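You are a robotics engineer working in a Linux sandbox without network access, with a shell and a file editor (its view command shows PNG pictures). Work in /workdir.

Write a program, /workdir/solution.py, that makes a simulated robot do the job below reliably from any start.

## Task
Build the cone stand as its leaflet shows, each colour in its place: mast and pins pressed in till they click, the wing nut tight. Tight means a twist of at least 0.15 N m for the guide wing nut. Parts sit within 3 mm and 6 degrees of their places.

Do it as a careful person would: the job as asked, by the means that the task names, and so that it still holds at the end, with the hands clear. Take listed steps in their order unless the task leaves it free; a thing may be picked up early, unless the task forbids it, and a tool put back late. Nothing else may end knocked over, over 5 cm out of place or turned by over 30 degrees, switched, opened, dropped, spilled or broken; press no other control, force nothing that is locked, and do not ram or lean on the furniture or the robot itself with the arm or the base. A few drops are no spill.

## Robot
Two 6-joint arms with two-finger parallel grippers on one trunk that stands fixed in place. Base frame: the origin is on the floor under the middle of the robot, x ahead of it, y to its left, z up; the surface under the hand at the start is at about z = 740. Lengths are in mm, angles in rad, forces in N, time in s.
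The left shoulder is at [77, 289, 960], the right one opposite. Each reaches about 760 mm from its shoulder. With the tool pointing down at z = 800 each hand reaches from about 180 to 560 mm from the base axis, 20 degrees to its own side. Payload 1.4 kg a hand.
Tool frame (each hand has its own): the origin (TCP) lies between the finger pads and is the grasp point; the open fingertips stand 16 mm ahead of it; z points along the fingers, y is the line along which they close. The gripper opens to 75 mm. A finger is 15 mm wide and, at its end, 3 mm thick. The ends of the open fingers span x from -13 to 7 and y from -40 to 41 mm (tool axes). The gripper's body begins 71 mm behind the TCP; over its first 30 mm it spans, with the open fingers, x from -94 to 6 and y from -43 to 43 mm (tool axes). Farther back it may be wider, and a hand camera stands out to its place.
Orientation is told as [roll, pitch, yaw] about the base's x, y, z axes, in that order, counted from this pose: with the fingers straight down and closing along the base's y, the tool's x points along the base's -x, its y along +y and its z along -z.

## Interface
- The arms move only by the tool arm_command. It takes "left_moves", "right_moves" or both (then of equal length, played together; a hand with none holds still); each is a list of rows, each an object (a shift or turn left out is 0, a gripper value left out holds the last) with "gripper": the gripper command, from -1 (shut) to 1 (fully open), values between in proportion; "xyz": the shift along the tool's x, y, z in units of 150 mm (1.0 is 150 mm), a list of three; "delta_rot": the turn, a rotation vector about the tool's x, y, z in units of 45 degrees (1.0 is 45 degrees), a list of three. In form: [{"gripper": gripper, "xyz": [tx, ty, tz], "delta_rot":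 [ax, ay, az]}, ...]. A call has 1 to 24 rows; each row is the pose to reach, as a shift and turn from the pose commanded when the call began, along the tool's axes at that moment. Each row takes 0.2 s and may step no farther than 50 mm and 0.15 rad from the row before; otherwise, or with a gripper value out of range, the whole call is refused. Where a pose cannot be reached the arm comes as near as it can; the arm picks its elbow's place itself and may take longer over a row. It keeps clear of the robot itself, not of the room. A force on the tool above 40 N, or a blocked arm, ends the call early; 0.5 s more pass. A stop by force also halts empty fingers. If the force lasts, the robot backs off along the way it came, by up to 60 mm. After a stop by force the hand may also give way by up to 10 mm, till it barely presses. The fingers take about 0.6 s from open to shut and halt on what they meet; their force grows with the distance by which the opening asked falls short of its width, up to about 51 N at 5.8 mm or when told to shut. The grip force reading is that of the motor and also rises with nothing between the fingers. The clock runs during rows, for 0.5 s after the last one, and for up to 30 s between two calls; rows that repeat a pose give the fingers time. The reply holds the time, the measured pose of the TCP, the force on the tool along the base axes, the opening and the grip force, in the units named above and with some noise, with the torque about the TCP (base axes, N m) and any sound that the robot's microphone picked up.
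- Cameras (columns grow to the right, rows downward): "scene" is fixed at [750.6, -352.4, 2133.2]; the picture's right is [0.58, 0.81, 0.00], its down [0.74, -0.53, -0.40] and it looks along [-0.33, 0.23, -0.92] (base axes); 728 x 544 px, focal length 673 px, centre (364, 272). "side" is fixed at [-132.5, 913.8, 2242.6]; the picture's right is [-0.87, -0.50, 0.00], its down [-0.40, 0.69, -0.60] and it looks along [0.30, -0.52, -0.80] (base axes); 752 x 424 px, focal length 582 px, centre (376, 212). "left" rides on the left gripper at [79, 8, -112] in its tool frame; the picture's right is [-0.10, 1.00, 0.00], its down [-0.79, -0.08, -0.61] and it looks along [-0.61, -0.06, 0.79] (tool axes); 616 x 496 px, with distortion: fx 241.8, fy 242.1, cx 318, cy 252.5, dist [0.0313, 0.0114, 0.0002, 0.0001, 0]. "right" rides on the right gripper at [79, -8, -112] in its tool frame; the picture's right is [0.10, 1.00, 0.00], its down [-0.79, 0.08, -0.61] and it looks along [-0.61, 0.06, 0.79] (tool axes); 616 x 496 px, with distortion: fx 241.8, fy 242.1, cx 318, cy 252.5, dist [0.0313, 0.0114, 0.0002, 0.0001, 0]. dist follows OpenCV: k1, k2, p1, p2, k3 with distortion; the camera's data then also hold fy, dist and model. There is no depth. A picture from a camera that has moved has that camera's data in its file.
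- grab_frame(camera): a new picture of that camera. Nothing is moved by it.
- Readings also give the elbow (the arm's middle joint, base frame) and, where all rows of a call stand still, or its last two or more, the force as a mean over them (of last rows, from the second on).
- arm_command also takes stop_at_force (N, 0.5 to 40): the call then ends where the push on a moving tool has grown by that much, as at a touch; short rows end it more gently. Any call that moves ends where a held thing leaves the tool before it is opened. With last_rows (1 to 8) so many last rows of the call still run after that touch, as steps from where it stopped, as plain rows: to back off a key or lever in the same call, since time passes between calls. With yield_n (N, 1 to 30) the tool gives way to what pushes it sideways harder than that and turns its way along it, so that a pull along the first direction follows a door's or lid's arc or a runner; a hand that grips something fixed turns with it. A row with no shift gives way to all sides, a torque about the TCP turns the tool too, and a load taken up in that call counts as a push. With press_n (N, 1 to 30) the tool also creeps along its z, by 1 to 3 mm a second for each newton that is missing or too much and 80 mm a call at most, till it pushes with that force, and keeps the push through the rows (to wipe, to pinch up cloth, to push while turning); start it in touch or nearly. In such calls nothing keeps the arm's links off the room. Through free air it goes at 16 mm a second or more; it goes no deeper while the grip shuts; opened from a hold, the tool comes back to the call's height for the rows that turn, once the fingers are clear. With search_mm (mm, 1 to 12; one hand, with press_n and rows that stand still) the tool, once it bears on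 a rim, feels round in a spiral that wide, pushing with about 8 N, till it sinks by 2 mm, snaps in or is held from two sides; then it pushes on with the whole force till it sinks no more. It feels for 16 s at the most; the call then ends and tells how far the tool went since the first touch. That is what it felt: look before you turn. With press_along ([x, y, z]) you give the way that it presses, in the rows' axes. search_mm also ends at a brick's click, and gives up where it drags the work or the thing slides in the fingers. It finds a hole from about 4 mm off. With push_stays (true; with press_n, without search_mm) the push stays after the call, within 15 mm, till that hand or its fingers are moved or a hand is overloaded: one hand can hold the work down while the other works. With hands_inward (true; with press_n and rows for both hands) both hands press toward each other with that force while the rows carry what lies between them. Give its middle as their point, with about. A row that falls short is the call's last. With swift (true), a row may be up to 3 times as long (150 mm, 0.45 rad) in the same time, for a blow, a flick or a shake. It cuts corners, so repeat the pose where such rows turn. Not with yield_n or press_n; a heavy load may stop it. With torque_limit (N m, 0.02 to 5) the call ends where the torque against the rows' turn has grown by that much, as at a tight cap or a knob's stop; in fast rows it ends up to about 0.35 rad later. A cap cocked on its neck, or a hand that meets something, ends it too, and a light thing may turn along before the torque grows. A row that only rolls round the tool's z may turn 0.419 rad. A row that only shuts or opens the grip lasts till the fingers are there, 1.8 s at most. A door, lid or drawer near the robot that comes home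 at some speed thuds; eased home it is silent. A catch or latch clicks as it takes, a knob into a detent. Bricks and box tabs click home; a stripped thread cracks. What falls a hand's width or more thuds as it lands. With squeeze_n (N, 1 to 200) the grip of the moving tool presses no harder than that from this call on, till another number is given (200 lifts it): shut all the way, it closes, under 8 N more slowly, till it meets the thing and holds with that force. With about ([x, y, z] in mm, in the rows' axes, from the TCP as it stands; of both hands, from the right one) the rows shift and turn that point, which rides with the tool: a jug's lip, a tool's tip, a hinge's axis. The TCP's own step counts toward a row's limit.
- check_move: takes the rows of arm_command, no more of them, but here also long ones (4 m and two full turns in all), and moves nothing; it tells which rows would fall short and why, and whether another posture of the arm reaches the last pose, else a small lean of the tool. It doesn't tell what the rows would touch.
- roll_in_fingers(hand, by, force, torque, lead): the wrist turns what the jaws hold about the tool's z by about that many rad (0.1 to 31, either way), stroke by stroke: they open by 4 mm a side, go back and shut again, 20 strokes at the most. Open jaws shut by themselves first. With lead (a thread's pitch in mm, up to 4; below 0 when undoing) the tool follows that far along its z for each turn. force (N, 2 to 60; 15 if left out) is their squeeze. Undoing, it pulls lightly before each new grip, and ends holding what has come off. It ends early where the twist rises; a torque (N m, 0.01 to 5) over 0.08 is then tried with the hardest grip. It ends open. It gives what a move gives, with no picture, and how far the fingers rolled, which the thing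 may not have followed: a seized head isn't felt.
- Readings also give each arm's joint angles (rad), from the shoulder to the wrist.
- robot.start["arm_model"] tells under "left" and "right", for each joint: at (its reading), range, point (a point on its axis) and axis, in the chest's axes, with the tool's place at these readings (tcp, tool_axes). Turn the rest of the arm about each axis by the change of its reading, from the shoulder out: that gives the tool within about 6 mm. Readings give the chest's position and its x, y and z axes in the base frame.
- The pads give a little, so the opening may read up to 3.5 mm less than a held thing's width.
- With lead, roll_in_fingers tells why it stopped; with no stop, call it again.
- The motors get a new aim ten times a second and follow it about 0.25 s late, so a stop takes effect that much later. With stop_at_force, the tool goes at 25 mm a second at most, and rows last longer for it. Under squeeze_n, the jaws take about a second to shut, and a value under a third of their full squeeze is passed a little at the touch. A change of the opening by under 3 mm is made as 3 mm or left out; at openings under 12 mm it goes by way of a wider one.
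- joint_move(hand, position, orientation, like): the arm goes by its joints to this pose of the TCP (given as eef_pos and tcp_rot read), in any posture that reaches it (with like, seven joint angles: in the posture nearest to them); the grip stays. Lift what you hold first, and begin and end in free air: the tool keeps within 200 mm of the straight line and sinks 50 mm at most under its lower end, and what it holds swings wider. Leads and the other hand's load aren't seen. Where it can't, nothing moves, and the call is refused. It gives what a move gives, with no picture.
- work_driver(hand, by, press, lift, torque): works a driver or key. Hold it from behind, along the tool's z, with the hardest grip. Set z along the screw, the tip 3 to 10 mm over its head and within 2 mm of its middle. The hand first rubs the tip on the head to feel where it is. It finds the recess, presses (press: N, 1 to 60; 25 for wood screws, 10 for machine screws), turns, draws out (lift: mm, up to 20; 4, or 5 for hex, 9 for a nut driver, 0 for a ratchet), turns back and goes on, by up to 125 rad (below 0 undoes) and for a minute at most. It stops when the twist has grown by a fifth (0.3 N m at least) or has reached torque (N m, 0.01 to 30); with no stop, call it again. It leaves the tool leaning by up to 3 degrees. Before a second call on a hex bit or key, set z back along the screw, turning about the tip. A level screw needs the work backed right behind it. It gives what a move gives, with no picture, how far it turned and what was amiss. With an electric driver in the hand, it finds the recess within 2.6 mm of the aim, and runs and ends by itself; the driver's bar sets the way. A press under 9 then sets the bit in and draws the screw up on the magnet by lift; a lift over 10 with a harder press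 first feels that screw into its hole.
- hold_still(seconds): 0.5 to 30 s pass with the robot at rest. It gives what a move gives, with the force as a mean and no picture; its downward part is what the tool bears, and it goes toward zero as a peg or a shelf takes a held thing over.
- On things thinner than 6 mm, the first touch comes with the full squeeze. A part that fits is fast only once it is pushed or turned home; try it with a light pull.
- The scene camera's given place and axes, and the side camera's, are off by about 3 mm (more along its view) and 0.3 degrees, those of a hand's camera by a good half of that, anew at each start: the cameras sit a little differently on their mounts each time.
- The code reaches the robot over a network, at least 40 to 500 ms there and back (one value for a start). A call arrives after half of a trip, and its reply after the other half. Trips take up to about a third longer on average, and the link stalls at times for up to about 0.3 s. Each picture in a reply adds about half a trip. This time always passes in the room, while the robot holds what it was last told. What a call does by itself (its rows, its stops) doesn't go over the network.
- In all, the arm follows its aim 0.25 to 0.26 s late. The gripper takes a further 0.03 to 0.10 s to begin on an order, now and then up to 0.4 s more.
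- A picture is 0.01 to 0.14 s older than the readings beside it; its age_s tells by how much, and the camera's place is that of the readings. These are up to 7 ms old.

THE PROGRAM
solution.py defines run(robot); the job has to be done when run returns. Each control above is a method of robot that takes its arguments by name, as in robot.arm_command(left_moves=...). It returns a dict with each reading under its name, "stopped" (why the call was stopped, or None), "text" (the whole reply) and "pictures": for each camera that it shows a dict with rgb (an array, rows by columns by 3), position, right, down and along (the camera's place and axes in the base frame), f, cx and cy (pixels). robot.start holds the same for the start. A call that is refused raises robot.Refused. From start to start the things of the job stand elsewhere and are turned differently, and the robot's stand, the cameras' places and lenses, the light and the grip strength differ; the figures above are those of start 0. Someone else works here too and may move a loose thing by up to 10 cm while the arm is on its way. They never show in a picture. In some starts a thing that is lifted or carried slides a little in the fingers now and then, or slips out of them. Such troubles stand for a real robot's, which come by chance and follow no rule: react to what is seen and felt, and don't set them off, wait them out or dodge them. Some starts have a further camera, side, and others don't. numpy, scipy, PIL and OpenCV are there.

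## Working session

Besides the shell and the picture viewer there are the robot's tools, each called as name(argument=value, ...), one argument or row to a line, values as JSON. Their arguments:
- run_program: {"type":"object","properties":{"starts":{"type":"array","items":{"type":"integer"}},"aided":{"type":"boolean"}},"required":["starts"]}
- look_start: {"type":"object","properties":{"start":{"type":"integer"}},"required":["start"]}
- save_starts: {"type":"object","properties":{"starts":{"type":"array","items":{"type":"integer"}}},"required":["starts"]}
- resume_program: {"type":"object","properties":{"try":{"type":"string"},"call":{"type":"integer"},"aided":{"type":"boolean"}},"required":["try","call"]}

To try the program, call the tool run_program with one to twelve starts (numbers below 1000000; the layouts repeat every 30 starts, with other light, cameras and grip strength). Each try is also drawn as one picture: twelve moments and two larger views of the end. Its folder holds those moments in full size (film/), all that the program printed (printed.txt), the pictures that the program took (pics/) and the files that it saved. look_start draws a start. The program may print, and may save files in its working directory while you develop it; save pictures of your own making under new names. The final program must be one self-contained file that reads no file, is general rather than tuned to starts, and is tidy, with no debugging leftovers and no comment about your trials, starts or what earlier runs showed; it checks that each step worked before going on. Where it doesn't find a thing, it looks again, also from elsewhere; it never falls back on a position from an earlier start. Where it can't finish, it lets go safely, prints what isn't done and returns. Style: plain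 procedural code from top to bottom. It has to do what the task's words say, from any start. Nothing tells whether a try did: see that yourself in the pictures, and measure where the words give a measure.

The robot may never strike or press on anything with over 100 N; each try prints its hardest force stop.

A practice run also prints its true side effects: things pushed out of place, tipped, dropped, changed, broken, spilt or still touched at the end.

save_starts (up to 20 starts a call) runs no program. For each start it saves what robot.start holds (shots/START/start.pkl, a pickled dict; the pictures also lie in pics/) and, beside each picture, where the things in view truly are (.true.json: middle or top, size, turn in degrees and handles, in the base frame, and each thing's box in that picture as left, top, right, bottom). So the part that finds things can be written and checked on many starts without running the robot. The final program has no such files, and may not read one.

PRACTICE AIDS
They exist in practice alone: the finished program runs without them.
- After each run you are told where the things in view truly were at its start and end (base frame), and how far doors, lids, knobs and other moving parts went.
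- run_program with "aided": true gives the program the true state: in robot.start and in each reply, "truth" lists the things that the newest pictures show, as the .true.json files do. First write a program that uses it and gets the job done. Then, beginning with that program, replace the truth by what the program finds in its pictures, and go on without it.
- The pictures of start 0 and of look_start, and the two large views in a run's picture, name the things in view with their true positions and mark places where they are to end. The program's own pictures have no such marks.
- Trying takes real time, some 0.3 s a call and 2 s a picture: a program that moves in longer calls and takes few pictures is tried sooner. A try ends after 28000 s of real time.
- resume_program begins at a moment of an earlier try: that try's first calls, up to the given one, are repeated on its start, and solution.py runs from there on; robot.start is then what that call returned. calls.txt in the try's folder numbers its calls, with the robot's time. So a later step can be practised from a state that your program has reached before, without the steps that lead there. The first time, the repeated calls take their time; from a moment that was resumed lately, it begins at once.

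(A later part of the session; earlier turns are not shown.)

```bash
cd /workdir; ls; wc -l src/*.py; cat /tmp/e.py
```

```text
dev
pics
runs
shots
solution.py
src
start0
  160 src/a_geometry.py
  229 src/b_shapes.py
  724 src/c_vision.py
  238 src/d_motion.py
  107 src/e_survey.py
  123 src/f_grasp.py
   55 src/g_job.py
 1636 total
import sys; sys.path.insert(0,'/workdir/dev'); from sub import sub
def cut(p,a,b,new):
    s=open(p).read(); i=s.index(a); j=s.index(b,i) if b else len(s); open(p,'w').write(s[:i]+new+s[j:])
cut('/workdir/src/c_vision.py','def home_in(','def edge_peaks','''def home_in(thing, pictures, sigmas, about=np.eye(4)):
    """If the thing matches the pictures clearly better close by, moves it there and loosens its pose."""
    start = pose(thing) @ about
    for picture in pictures:
        mark_taken(picture, ())
    reach = np.linalg.norm(sigmas[:3]) + 0.5 * np.linalg.norm(sigmas[3:]) * thing.model.radius

    def score(steps, scale):
        return (match(pictures, thing.model, start @ step_pose(steps) @ inverse(about), 0.4 * reach * scale)
                - 0.004 * np.sum(np.square(steps / (sigmas + 1e-9)), 1))

    step, best = climb(score, np.diag(sigmas), rounds=8)
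    gain = best - score(np.zeros((1, 6)), 0.06)[0]
    log('  home', thing.kind, '%.2f gain %.2f' % (best, gain), step / doubt(1, 1))
    if gain > 0.08:
        thing.local = thing.local @ about @ step_pose(step) @ inverse(about)
        loosen(thing, 0.6 * sigmas, about)


''')
cut('/workdir/src/e_survey.py','def review(','def survey','''def review(pictures):
    """Fits the pictures, and searches for things that are not where they should show. Returns what was seen."""
    verdicts = fit(pictures)
    for thing, (quality, amount) in list(verdicts.items()):
        if quality > 0.55 or amount < 15 or thing.kind == 'finger' or thing.parent is not None:
            continue
        mark_taken(pictures[-1], ())
        if quality > 0.4 or colour_match(pictures[-1], thing.model, pose(thing)[None])[0] > -0.2:
            loosen(thing, doubt((1, 1, 0), (0, 0, 50 / thing.model.radius)))
        elif find(thing, pictures, middle_of(thing), 110):
            verdicts.update(fit(pictures, [thing]))
    return {thing for thing, (quality, amount) in verdicts.items() if quality > 0.45 and amount > 8}


''')
p='/workdir/src/f_grasp.py'
cut(p,'def holds_at(','def resting_places','''def holds_at(arm, thing, T, turns, rises, poses, openings):
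    """For each of these grips, the cost of holding the thing at T and above it, turned in the best of these ways."""
    kept = thing.local, thing.parent
    thing.local, thing.parent = T, None
    tools = (T @ turns[:, None] @ poses).reshape(-1, 4, 4)
    way = np.stack([tools @ shift(z=-back) for back in (0, REACH_IN / 2, REACH_IN)] + [shift(z=z) @ tools for z in rises])
    openings, slopes = np.tile(openings, len(turns)), abs(tools[:, Z, Y])
    room = reach_room(arm, way).min(0)
    gaps = np.where((room > 0.02) & (slopes < 0.55), 40.0, -1.0)
    for i, tried in enumerate(way):
        for opening in np.unique(openings):
            left = (gaps > 0) & (openings == opening)
            if left.any():
                gaps[left] = np.minimum(gaps[left], hand_gaps(arm, tried[left], opening, (thing,) * (i > 2), other=False))
    thing.local, thing.parent = kept
    costs = 0.04 / (abs(room) + 0.03) + 1.5 / (abs(gaps) + 2) + 0.2 * abs(joints_at(arm, tools)[:, 5]) + 2 * slopes
    costs = np.where(gaps > 0, costs, np.inf).reshape(len(turns), -1)
    return Record(costs=costs.min(0), turns=turns[costs.argmin(0)])


def all_holds(thing, T, turns, rises, openings):
    return {hand: holds_at(arm, thing, T, turns, rises, HANDLING[thing.kind].poses, openings) for hand, arm in world.arms.items()}


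def best_hold(thing, here, there):
    """The cheapest hand and grip that will do at both places, or None."""
    choices = [(here[hand].costs + there[hand].costs + HANDLING[thing.kind].costs, hand) for hand in SIDE]
    costs, hand = min(choices, key=lambda choice: choice[0].min())
    i = costs.argmin()
    if np.isfinite(costs[i]):
        return Record(cost=costs[i], arm=world.arms[hand], grip=i, pick=here[hand].turns[i])
    return None


''')
sub('f',"here = holds_at(","here = all_holds(","there = holds_at(","there = all_holds(","holds = holds_at(thing, T, how.alike","holds = all_holds(thing, T, how.alike",
"        print([(h,k,np.isfinite(x[h].costs).nonzero()[0]) for k,x in (('here',here),('there',there)) for h in SIDE],len(stops))\n","",
"grips([(0, 0, 11)], ANY, 11, 34.7, 7, best=60)","grips([(0, 0, 12.5)], ANY, 10, 34.7, 7, yaws=(90,), best=45)",
"for z in (95, 135, 80, 150, 115)], range(55, 96, 5), 7, 10, 9, best=70)","for z in (100, 115, 135, 150)], range(55, 96, 5), 7, 10, 9, best=60)")
sub('d',"balls[2 * len(FINGER_BALLS):, 3] += 4","balls[2 * len(FINGER_BALLS):, 3] += 5",
"""else commands[-1] - arm.q
    return reply
""","""else commands[-1] - arm.q
    if arm.load and arm.opening < 0.4 * arm.width:
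        lose_load(arm)
    return reply
""",'''def command(''','''def lose_load(arm):
    thing, arm.load = arm.load, None
    thing.last_seen = pose(thing)[:3, 3]
    thing.local = thing.parent = None
    raise Trouble(f'the {thing.kind} is not in the fingers')


def command(''')
cut('/workdir/src/g_job.py','def check_load',None,'''def check_load(arm):
    """Looks where the thing sits in the fingers, in which it may have slid, and at what lies round it."""
    thing = arm.load
    picture, = photograph(arm.hand)
    loosen(thing, doubt((0.25, 0.1, 0.25), (0.1, 0.3, 0.2)), inverse(arm.nominal))
    home_in(thing, [picture], doubt((3, 0.3, 3), (1, 5, 2)), inverse(arm.nominal))
    review([picture])
    log('in hand', show(thing.local @ inverse(arm.nominal)), sig(thing, arm.tool))
    return picture


def pick_up(thing, hold):
    arm, how = hold.arm, HANDLING[thing.kind]
    world.work = thing
    make_way(arm)
    arm.opening = opening = how.openings[hold.grip]
    planned = grasp_pose(thing, hold)
    travel(arm, joints_at(arm, planned @ shift(z=-REACH_IN)), opening)
    for back in (14, 2):
        picture, = photograph(arm.hand)
        seen = review([picture])
        if thing.kind == 'mast':
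            follow_mast(thing, picture)
        log('moved', show(inverse(planned) @ grasp_pose(thing, hold)), sig(thing, arm.tool))
        if thing not in seen or np.linalg.norm(pose_step(inverse(planned) @ grasp_pose(thing, hold)) / doubt(8, 10)) > 1:
            raise Trouble(f'the {thing.kind} is not where it was')
        glide(arm, grasp_pose(thing, hold) @ shift(z=-back))
    settle(arm, grasp_pose(thing, hold), np.zeros(3), np.array([1.8, 1.8, how.leeway]))
    arm.width, arm.nominal = how.widths[hold.grip], inverse(how.poses[hold.grip])
    log('off', show(inverse(grasp_pose(thing, hold)) @ pose(arm.tool)))
    set_grip(arm, 0, squeeze_n=how.squeeze)
    arm.load = thing
    attach(thing, arm.tool, hold.pick)
    loosen(thing, doubt((0.4, 3, 0.4), (5, 0.5, 3)), inverse(arm.nominal))
    glide(arm, shift(z=how.lift) @ pose(arm.tool), 5)
    assume(thing, arm.tool, arm.nominal, doubt((50, 0.3, 50), (0.7, 90, 1)), inverse(arm.nominal))
    check_load(arm)


# ---------------------------------------------------------------- putting in place

def press(arm, force, rows=3, **options):
    """Pushes straight down."""
    here = pose(arm.tool)
    way = np.diff(links(arm.hand, readings_for(arm, joints_at(arm, np.array([here, shift(z=-10) @ here]))))[6][:, :3, 3], axis=0)[0]
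    down = unit(way @ links(arm.hand, arm.q + arm.lead)[6][:3, :3])
    return set_grip(arm, None, rows, press_n=force, press_along=down.tolist(), **options)


def seat_pose(seat):
    return pose(seat.parent) @ seat.local


def tool_over(arm, seat, height):
    """The tool's pose that holds its load so high over the seat."""
    return seat_pose(seat) @ shift(z=height) @ inverse(arm.load.local)


def offset_from(seat, thing):
    return (inverse(seat_pose(seat)) @ pose(thing))[:3, 3]


def turned_seat(arm, seat, turns, rises):
    """The seat, turned to suit the way the load truly sits in the fingers."""
    thing = arm.load
    holds = holds_at(arm, thing, seat_pose(seat), turns, rises, inverse(thing.local)[None], [arm.width + LET_GO])
    if np.isinf(holds.costs[0]):
        raise Trouble(f'the {thing.kind} sits badly in the fingers')
    return Record(parent=seat.parent, local=seat.local @ holds.turns[0])


def hover(arm, seat, height):
    """Brings the load over its seat, and down to just above that height."""
    tip = apply(arm.load.local, np.array([[0, 0, arm.load.model.skin[:, Z].min()]]))[0]
    travel(arm, joints_at(arm, tool_over(arm, seat, height + 20)))
    for above in (6, 4):
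        check_load(arm)
        log('rel', show(inverse(seat_pose(seat)) @ pose(arm.load)), sig(arm.load, seat.parent))
        settle(arm, tool_over(arm, seat, height + above), tip, np.array([1.0, 1.0, 3.0]))


def let_go(arm, parent=None):
    """Opens the fingers and draws them back."""
    thing, arm.load = arm.load, None
    attach(thing, parent)
    set_grip(arm, arm.width + LET_GO)
    glide(arm, pose(arm.tool) @ shift(z=-REACH_IN), 7)
    return thing
''')
sub('f',"def handling(holds, alike, squeeze, lift, entry, picks=None, seats=None):","def handling(holds, alike, squeeze, lift, entry, leeway=2.0, picks=None, seats=None):","                  entry=entry, picks","                  entry=entry, leeway=leeway, picks","spins(24), 15, 15, 8)","spins(24), 15, 15, 8, leeway=1.0)","spins(24), 8, 15, 55)","spins(24), 8, 15, 55, leeway=1.2)")
```

```bash
cd /workdir; cat src/a_geometry.py src/b_shapes.py
```

```text
"""Builds the cone stand: mast, collar, pins, dishes, pads, holders, cones, guide, washer and wing nut.

Every part has a small model of its edges. Pictures are fitted to these models in one filter, which also learns
how far each arm truly lies from its readings. Lengths are in mm, angles in rad, poses are 4 x 4 matrices.
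"""
import cv2
import numpy as np
from scipy.sparse.csgraph import dijkstra
from scipy.spatial.transform import Rotation

X, Y, Z = 0, 1, 2
DEG = np.pi / 180
TABLE = 740.0
SIDE = {'left': 1.0, 'right': -1.0}
SHOULDER = {'left': (60.0, 300.0, 960.0), 'right': (60.0, -300.0, 960.0)}
OTHER = {'left': 'right', 'right': 'left'}
JOINT_LOW = np.array([-2.583, -1.535, 0.035, -1.535, 0.035, -2.059])
JOINT_HIGH = np.array([3.019, 2.059, 3.054, 1.535, 3.106, 2.059])


class Record:
    """A bundle of named values."""

    def __init__(self, **fields):
        self.__dict__.update(fields)


class Trouble(Exception):
    """A step did not work out."""


world = Record()


# ---------------------------------------------------------------- poses and arm kinematics

def unit(v):
    return v / np.maximum(np.linalg.norm(v, axis=-1, keepdims=True), 1e-9)


def shift(x=0.0, y=0.0, z=0.0):
    x, y, z = np.broadcast_arrays(x, y, z)
    T = np.zeros(x.shape + (4, 4)) + np.eye(4)
    T[..., X, 3], T[..., Y, 3], T[..., Z, 3] = x, y, z
    return T


def turn(axis, angle):
    i, j = (axis + 1) % 3, (axis + 2) % 3
    T = np.zeros(np.shape(angle) + (4, 4)) + np.eye(4)
    T[..., i, i] = T[..., j, j] = np.cos(angle)
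    T[..., j, i] = np.sin(angle)
    T[..., i, j] = -np.sin(angle)
    return T


def inverse(T):
    out = np.zeros(T.shape)
    out[..., :3, :3] = np.swapaxes(T[..., :3, :3], -1, -2)
    out[..., :3, 3] = -(out[..., :3, :3] @ T[..., :3, 3:])[..., 0]
    out[..., 3, 3] = 1
    return out


def apply(T, points):
    """Points (n x 3) moved by one pose or by each of many."""
    return points @ np.swapaxes(T[..., :3, :3], -1, -2) + T[..., None, :3, 3]


def step_pose(step):
    """The pose for a shift and a rotation vector."""
    T = shift(step[..., 0], step[..., 1], step[..., 2])
    T[..., :3, :3] = Rotation.from_rotvec(step[..., 3:]).as_matrix()
    return T


def pose_step(T):
    return np.concatenate([T[..., :3, 3], Rotation.from_matrix(T[..., :3, :3]).as_rotvec()], -1)


def blend(A, B, shares):
    """Poses on the straight way from A to B."""
    return A @ step_pose(np.multiply.outer(shares, pose_step(inverse(A) @ B)))


def carry_over(T):
    """Turns a small step of a frame into the step of a frame that sits at T in it."""
    R = T[:3, :3].T
    return np.block([[R, R @ np.cross(T[:3, 3], np.eye(3))], [np.zeros((3, 3)), R]])


def tool_pose(place, yaw=0.0, pitch=0.0):
    """Fingers down, pitched forward and then turned about the vertical."""
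    return shift(*place) @ turn(Z, yaw) @ turn(Y, np.pi - pitch)


def links(hand, q, shoulder=np.eye(4)):
    """The frames of the six links and of the tool."""
    s = SIDE[hand]
    frames = [shoulder @ turn(Z, -s * q[..., 0])]
    for offset, axis, angle in (((20, 0, 0), Y, q[..., 1]), ((0, 0, 264), Y, q[..., 2]), ((-60, 0, 245), Y, q[..., 3]),
                                ((0, 0, 74), X, -s * q[..., 4]), ((0, 0, 0), Y, q[..., 5]),
                                ((44, -s * 166.3, 0), X, s * np.pi / 2)):
        T = turn(axis, angle)
        T[..., :3, 3] = offset
        frames.append(frames[-1] @ T)
    return frames


def solve_joints(hand, T):
    """Joint angles for tool poses given in the shoulder's frame, NaN where the arm is too short."""
    s = SIDE[hand]
    wrist = T[..., :3, 3] - 166.3 * T[..., :3, Z] - 44 * T[..., :3, X]
    yaw = np.arctan2(wrist[..., Y], wrist[..., X])
    R = turn(Z, -yaw) @ T
    bend = np.arccos(np.clip(-s * R[..., Y, Z], -1, 1))
    pitch = np.arctan2(R[..., X, Z], R[..., Z, Z])
    R = turn(X, s * bend) @ turn(Y, -pitch) @ R
    out = np.hypot(wrist[..., X], wrist[..., Y]) - 20 - 74 * np.sin(pitch)
    up = wrist[..., Z] - 74 * np.cos(pitch)
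    forearm = np.hypot(60, 245)
    cosine = (out ** 2 + up ** 2 - 264 ** 2 - forearm ** 2) / (2 * 264 * forearm)
    fold = np.arccos(np.where(abs(cosine) <= 1, cosine, np.nan))
    shoulder = np.arctan2(out, up) - np.arctan2(forearm * np.sin(fold), 264 + forearm * cosine)
    elbow = fold + np.arctan2(60, 245)
    tilt = (pitch - shoulder - elbow + np.pi) % (2 * np.pi) - np.pi
    return np.stack([-s * yaw, shoulder, elbow, tilt, bend, np.arctan2(-R[..., Z, X], R[..., X, X])], -1)


def joint_room(q):
    """How far the joints stay from their limits and the arm from being stretched out."""
    room = np.minimum(np.minimum(q - JOINT_LOW, JOINT_HIGH - q).min(-1), 0.4 * (q[..., 2] - 0.35))
    return np.nan_to_num(room, nan=-1.0)


def joint_axes(hand, frames):
    axes = ((0, 0, -SIDE[hand]), (0, 1, 0), (0, 1, 0), (0, 1, 0), (-SIDE[hand], 0, 0), (0, 1, 0))
    return np.stack([T[..., :3, :3] @ axis for T, axis in zip(frames, axes)], -2)


def jacobian(hand, q):
    """The tool's shift and turn, in the shoulder's axes, per radian of each joint."""
    frames = links(hand, q)
    axes = joint_axes(hand, frames)
    levers = frames[6][:3, 3] - np.array([T[:3, 3] for T in frames[:6]])
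    return np.vstack([np.cross(axes, levers).T, axes.T])


def weight_torques(hand, q):
    """The torque of the arm's own weight on each joint, in N m."""
    frames = links(hand, q)
    axes = joint_axes(hand, frames)
    torques = np.zeros(q.shape)
    for link, mass, centre in ((1, 1.4, (0, 0, 132)), (2, 1.0, (-55, 0, 120)), (3, 0.45, (0, 0, 60)), (4, 0.4, (0, 0, 0)),
                               (6, 0.65, (-42, 0, -85))):
        place = frames[link][..., :3, :3] @ centre + frames[link][..., :3, 3]
        for j in range(1, min(link + 1, 6)):
            lever = place - frames[j][..., :3, 3]
            torques[..., j] += 9.8e-3 * mass * (axes[..., j, Y] * lever[..., X] - axes[..., j, X] * lever[..., Y])
    return torques


# ---------------------------------------------------------------- shapes
# An edge sample is (point, step along the edge, normal of one face, normal of the other face).
# A solid is convex: rows of (outward normal, offset), with its corner points beside it.

def line(a, b, normal, other_normal):
    count = int(np.clip(np.linalg.norm(b - a) / 1.5, 3, 50))
    points = a + np.outer((np.arange(count) + 0.5) / count, b - a)
    return np.hstack([points, np.tile(np.r_[(b - a) / count, normal, other_normal], (count, 1))])


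def round_about(count):
    angles = np.arange(count) * 2 * np.pi / count
    return np.c_[np.cos(angles), np.sin(angles), 0 * angles]


def circle(radius, z, facing, outward, slope=0.0):
    out = round_about(int(np.clip(4 * radius, 16, 72)))
    along = np.cross((0, 0, 1), out) * 2 * np.pi * radius / len(out)
    return np.hstack([radius * out + (0, 0, z), along, 0 * out + (0, 0, facing), unit(outward * out + (0, 0, slope))])


def piece(edges=(), solids=(), cones=(), paint=()):
    """Paint is a list of (colour, points on the surface with their normals)."""
    return Record(edges=list(edges), solids=list(solids), cones=list(cones), paint=list(paint))


def prism(outline, y0, y1, colour, hidden=()):
    """An anticlockwise convex outline in (x, z), drawn out along y. Sides listed as hidden have no edges."""
    corners = np.insert(np.array(outline, float), 1, 0, axis=1)
    following = np.roll(corners, -1, 0)
    normals = unit(np.cross((0, 1, 0), following - corners))
    near, far, across = np.array([0, y0, 0.0]), np.array([0, y1, 0.0]), np.array([0, 1.0, 0])
    edges, spots = [], []
    for i, (a, b) in enumerate(zip(corners, following)):
        if i in hidden:
            continue
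        edges += [line(a + near, b + near, normals[i], -across), line(a + far, b + far, normals[i], across)]
        if (i - 1) % len(corners) not in hidden:
            edges.append(line(a + near, a + far, normals[i], normals[i - 1]))
        for u in shares(np.linalg.norm(b - a)):
            spots += [np.r_[a + u * (b - a) + near + v * (far - near), normals[i]] for v in shares(y1 - y0)]
        for u in shares(np.linalg.norm(b - a)):
            inner = 0.6 * (a + u * (b - a)) + 0.4 * corners.mean(0)
            spots += [np.r_[inner + near, -across], np.r_[inner + far, across]]
    planes = np.vstack([np.c_[normals, np.sum(normals * corners, 1)], [0, 1, 0, y1], [0, -1, 0, -y0]])
    return piece(edges, [(planes, np.vstack([corners + near, corners + far]))], paint=[(colour, np.array(spots))])


def shares(length):
    count = int(np.clip(np.sqrt(length / 3), 1, 8))
    return (np.arange(count) + 0.5) / count


def box(x, y, z, colour, hidden=()):
    """Its sides count 0 to 3: bottom, +x, top, -x."""
    return prism([(x[0], z[0]), (x[1], z[0]), (x[1], z[1]), (x[0], z[1])], y[0], y[1], colour, hidden)


def cone(z0, r0, z1, r1, colour, bore=0.0, rims=(-1, 1)):
    slope = (r0 - r1) / (z1 - z0)
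    out = round_about(12)
    normals = unit(out + (0, 0, slope))
    planes = np.vstack([np.c_[normals, np.sum(normals * (0.98 * r0 * out + (0, 0, z0)), 1)], [0, 0, 1, z1], [0, 0, -1, -z0]])
    ends = [(z, r, facing) for z, r, facing in ((z0, r0, -1), (z1, r1, 1)) if facing in rims]
    spots = [np.c_[(r0 + u * (r1 - r0)) * out + (0, 0, z0 + u * (z1 - z0)), normals] for u in shares(z1 - z0)]
    spots += [np.c_[(bore + u * (r - bore)) * out + (0, 0, z), 0 * out + (0, 0, facing)]
              for z, r, facing in ends if r - bore > 2 for u in shares(r - bore)]
    return piece([circle(r, z, facing, 1, slope) for z, r, facing in ends],
                 [(planes, np.vstack([r0 * out + (0, 0, z0), r1 * out + (0, 0, z1)]))], [(z0, r0, z1, r1)],
                 [(colour, np.vstack(spots))])


def round_hole(radius, z, facing=1):
    return piece([circle(radius, z, facing, 0, facing)])


def square_hole(half, z, facing=1):
    corners = np.array([(half, half, z), (-half, half, z), (-half, -half, z), (half, -half, z)])
    return piece([line(corners[i - 1], corners[i], (0, 0, facing), (0, 0, facing)) for i in range(4)])


def moved(T, part):
    R = T[:3, :3].T
    edges = [np.hstack([apply(T, e[:, :3]), e[:, 3:6] @ R, e[:, 6:9] @ R, e[:, 9:] @ R]) for e in part.edges]
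    solids = [(np.c_[p[:, :3] @ R, p[:, 3] + p[:, :3] @ R @ T[:3, 3]], apply(T, c)) for p, c in part.solids]
    return piece(edges, solids, paint=[(colour, np.c_[apply(T, s[:, :3]), s[:, 3:] @ R]) for colour, s in part.paint])


def bulk(part):
    """The part only as something that is in the way."""
    return piece(solids=part.solids)


def model(*parts, rests=(np.eye(4),), repeats=1, deck=None):
    """Rests are the ways it can lie; it looks the same so many times in a turn (0: always); things may lie on its deck."""
    solids = [solid for part in parts for solid in part.solids]
    corners = np.vstack([c for _, c in solids])
    paint = {}
    for colour, spots in (entry for part in parts for entry in part.paint):
        buried = np.any([(spots[:, :3] @ p[:, :3].T - p[:, 3] + spots[:, 3:] @ p[:, :3].T * 0.3).max(1) < 0 for p, _ in solids], 0)
        paint[colour] = np.vstack([paint.get(colour, np.zeros((0, 6))), spots[~buried]])
    edges = np.vstack([np.zeros((0, 12))] + [e for part in parts for e in part.edges])
    cones = np.array([c for part in parts for c in part.cones]).reshape(-1, 4)
    skin = [corners, edges[::3, :3]]
    skin += [(r0 + u * (r1 - r0)) * round_about(8) + (0, 0, z0 + u * (z1 - z0))
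             for z0, r0, z1, r1 in cones for u in np.arange(8, z1 - z0, 8) / (z1 - z0)]
    skin = np.vstack(skin)
    skin = skin[np.sort(np.unique(np.round(skin / 5), axis=0, return_index=True)[1])]
    middle = (corners.min(0) + corners.max(0)) / 2
    return Record(edges=edges, cones=cones, paint=paint, solids=solids, skin=skin, middle=middle,
                  planes=np.vstack([p for p, _ in solids]), firsts=np.cumsum([0] + [len(p) for p, _ in solids[:-1]]),
                  radius=np.linalg.norm(corners - middle, axis=1).max(), rests=rests, repeats=repeats, deck=deck)


PIN_PLACES = (95.0, 0.0, -95.0)
CONE_COLOURS = ('gold', 'blue', 'white')
SOCKET = (75.0, 0.0, 45.0)
MAST_LENGTH = 215.0
TENON_TOP = MAST_LENGTH + 11.7
STUD_TOP = TENON_TOP + 9.5
PIN_TOP = 86.0
UPRIGHT, UPSIDE_DOWN, LYING = np.eye(4), turn(X, np.pi), turn(X, np.pi / 2)
WING = [(5.5, 1.8), (17.4, 8.2), (17.3, 17.0), (14.0, 18.4), (10.0, 16.5), (5.5, 4.0)]
FINGER_BACK = [(6, 3.3, 15.5), (6, 7.3, -11), (6, 21.0, -45)]
FINGER_EDGE = [(-3, 0.3, 15.5), (-22, 1.0, -4), (-45, 2.0, -28)]


def spool(colour):
    return model(cone(10, 31.3, 107, 21.6, colour, bore=16), cone(107, 15, 115, 14.7, 'cream', bore=13, rims=(1,)),
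                 round_hole(12.3, 115), bulk(cone(0, 27, 10, 27, 'cream')), rests=(UPRIGHT, turn(X, 95.7 * DEG)), repeats=0)


def bands(colour, heights):
    """Spots of paint round the mast, which tell where it ends."""
    return piece(paint=[(colour, np.vstack([np.c_[5 * round_about(4) + (0, 0, z), round_about(4)] for z in heights]))])


def finger():
    edges = [line(np.array(a, float), np.array(b, float), (1, 0, 0), (0, 0, -1))
             for track in (FINGER_BACK, FINGER_EDGE, [FINGER_BACK[0], FINGER_EDGE[0]]) for a, b in zip(track, track[1:])]
    return model(piece(edges), bulk(box((0, 1), (2, 3), (0, 1), 'black')))


def table():
    """Counted from its near left corner, since its width varies."""
    corner, up = np.zeros(3), (0, 0, 1)
    spots = [(u, -9, 0, *up) for u in np.arange(20, 800, 40)] + [(9, -u, 0, *up) for u in np.arange(20, 800, 40)]
    return model(piece([line(corner, np.array(end), up, up) for end in ((830.0, 0, 0), (0, -830.0, 0))], paint=[('table', np.array(spots))]),
                 bulk(box((0, 830), (-1300, 0), (-30, 0), 'table')))


MODELS = {
    'table': table(),
    'leaflet': model(prism([(0, 0), (3, -2), (161, 256), (158, 258)], -205, 205, 'paper'),
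                     bulk(prism([(0, 0), (190, 0), (150, 240)], -205, 205, 'paper'))),
    'board': model(box((-150, 150), (-105, 105), (0, 8), 'wood'), box((120, 150), (-100, 100), (8, 22), 'wood', hidden=(0,)),
                   *[bulk(moved(shift(-30, y), cone(8, 8, 23, 8, 'wood'))) for y in (-72, 0, 72)],
                   bulk(moved(shift(-110), cone(8, 4, 22, 3, 'wood'))), deck=(150, 105, 8)),
    'rack': model(*[box((-57, 57), (y - 5, y + 5), (0, 12), 'wood') for y in (-75, 0, 75)],
                  *[box((37, 49), y, (0, 12), 'wood') for y in ((-70, -5), (5, 70))], deck=(57, 80, 12)),
    'base': model(box((-40, 40), (-145, 145), (0, 20), 'base'), box((40, 100), (-40, 40), (0, 10), 'base', hidden=(3,)),
                  box((63, 87), (-12, 12), (10, 45), 'base'), moved(shift(75), square_hole(5.2, 45)),
                  *[moved(shift(0, y), round_hole(3.1, 20)) for y in PIN_PLACES], deck=(40, 145, 20)),
    'mast': model(box((-4.95, 4.95), (-4.95, 4.95), (0, MAST_LENGTH), 'cream'),
                  box((-3.4, 3.4), (-3.4, 3.4), (MAST_LENGTH, TENON_TOP), 'steel', hidden=(0,)),
                  cone(TENON_TOP, 2.4, STUD_TOP, 2.4, 'steel', rims=(1,)),
                  bands('cream', (2, 5, MAST_LENGTH - 5, MAST_LENGTH - 2)),
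                  bands('not cream', (-5, -2, MAST_LENGTH + 2, MAST_LENGTH + 5)), rests=(LYING,), repeats=4),
    'collar': model(box((-13, 13), (-13, 13), (0, 14), 'black'), square_hole(5.5, 14), square_hole(5.5, 0, -1),
                    rests=(UPRIGHT, LYING), repeats=4),
    'pin': model(cone(0, 9, 8, 9, 'steel', bore=3), cone(8, 2.9, PIN_TOP - 1, 2.9, 'steel', rims=(1,)),
                 bulk(cone(-12, 2.9, 0, 2.9, 'steel')), rests=(turn(X, 94 * DEG),), repeats=0),
    'dish': model(round_hole(43, 9), cone(4, 8.7, 16, 8.7, 'cream', bore=3.2, rims=(1,)), round_hole(3.2, 16),
                  piece(paint=cone(0, 36, 4, 36, 'cream', bore=9).paint), bulk(cone(0, 36, 4, 39, 'cream')),
                  *[bulk(moved(turn(Z, a), box((37, 42), (-17, 17), (4, 9), 'cream'))) for a in np.arange(8) * np.pi / 4],
                  rests=(UPRIGHT, turn(X, 170 * DEG)), repeats=0),
    'pad': model(cone(0, 27.7, 6, 27.7, 'red', bore=9.85), round_hole(9.85, 6), round_hole(9.85, 0, -1), repeats=0),
    'holder': model(cone(0, 22.2, 50, 16, 'green', bore=3.4), round_hole(3.4, 50), round_hole(3.4, 0, -1),
                    rests=(UPRIGHT, turn(X, 97 * DEG), UPSIDE_DOWN), repeats=0),
    'gold': spool('gold'), 'blue': spool('blue'), 'white': spool('white'),
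    'guide': model(box((-82, -68), (-108, 108), (0, 8), 'cream'), box((-68, -10), (-6, 6), (0, 8), 'cream', hidden=(1, 3)),
                   box((-10, 10), (-10, 10), (0, 12), 'cream'), square_hole(3.65, 12), square_hole(3.65, 0, -1),
                   *[moved(shift(-75, y), round_hole(4.7, 8)) for y in PIN_PLACES]),
    'washer': model(cone(0, 9, 2, 9, 'brass', bore=3, rims=(1,)), round_hole(3, 2), repeats=0),
    'nut': model(cone(0, 7.1, 8.2, 7.1, 'chrome', bore=3.1), round_hole(3.1, 0, -1), round_hole(3.1, 8.2),
                 *[moved(turn(Z, a), prism(WING, -2.25, 2.25, 'chrome', hidden=(5,))) for a in (0, np.pi)],
                 rests=(UPRIGHT, LYING, UPSIDE_DOWN), repeats=2),
    'finger': finger(),
    'trunk': model(bulk(box((-80, 160), (-427, 427), (795, 856), 'black')), bulk(box((-90, -5), (-42, 42), (850, 1900), 'black'))),
    'neighbours': model(bulk(box((20, 900), (12, 400), (0, 295), 'paper'))),
}


# ---------------------------------------------------------------- the arms as balls (x, y, z, radius)

def row_of_balls(a, b, radius, count):
    return np.c_[np.linspace(a, b, count), np.full(count, radius)]


def finger_balls():
    rows = []
    for z, radius in ((14.3, 1.7), (10, 2), (5, 2.4), (-1, 2.8), (-8, 3.3), (-16, 4.3), (-26, 6), (-38, 8), (-52, 10)):
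        far = np.interp(z, (-48, -40, -28, 16), (-90, -60, -45, -3)) + radius
        y = np.interp(z, (-48, -11, 16), (22.5, 7.4, 3.4)) - radius
        rows.append(row_of_balls((6 - radius, y, z), (far, y, z), radius, int(np.ceil((6 - far) / (2.4 * radius)))))
    return np.vstack(rows)


FINGER_BALLS = finger_balls()
HAND_BALLS = np.vstack([row_of_balls((-82, y, -75), (-6, y, -75), 14, 5) for y in (-30, -10, 10, 30)]
                       + [row_of_balls((-44, 0, -105), (-44, 0, -185), 34, 4), [(-84, 0, -98, 22)],
                          row_of_balls((-5, -4, -122), (62, -7, -122), 8, 7), row_of_balls((82, -18, -122), (82, 2, -122), 17, 3)])
LINK_BALLS = {1: row_of_balls((0, 0, 60), (0, 0, 264), 44, 5),
              2: np.vstack([[(-30, 0, 10, 52)], row_of_balls((-60, 0, 50), (-60, 0, 200), 44, 4), [(-60, 0, 245, 52)]]),
              3: np.array([(-35, 0, 35, 42), (-55, 0, 74, 38), (-82, 0, 74, 38)], float)}


def hand_balls(hand, opening):
    """The fingers, then the rest of the hand, in the tool's frame."""
    one = FINGER_BALLS + (0, opening / 2, 0, 0)
    return np.vstack([one, one * (1, -1, 1, 1), HAND_BALLS * (1, -SIDE[hand], 1, 1)])


def arm_balls(frames):
    """Centres and radii of the balls that stand for the links."""
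    return (np.concatenate([apply(frames[link], balls[:, :3]) for link, balls in LINK_BALLS.items()], -2),
            np.concatenate([balls[:, 3] for balls in LINK_BALLS.values()]))
```

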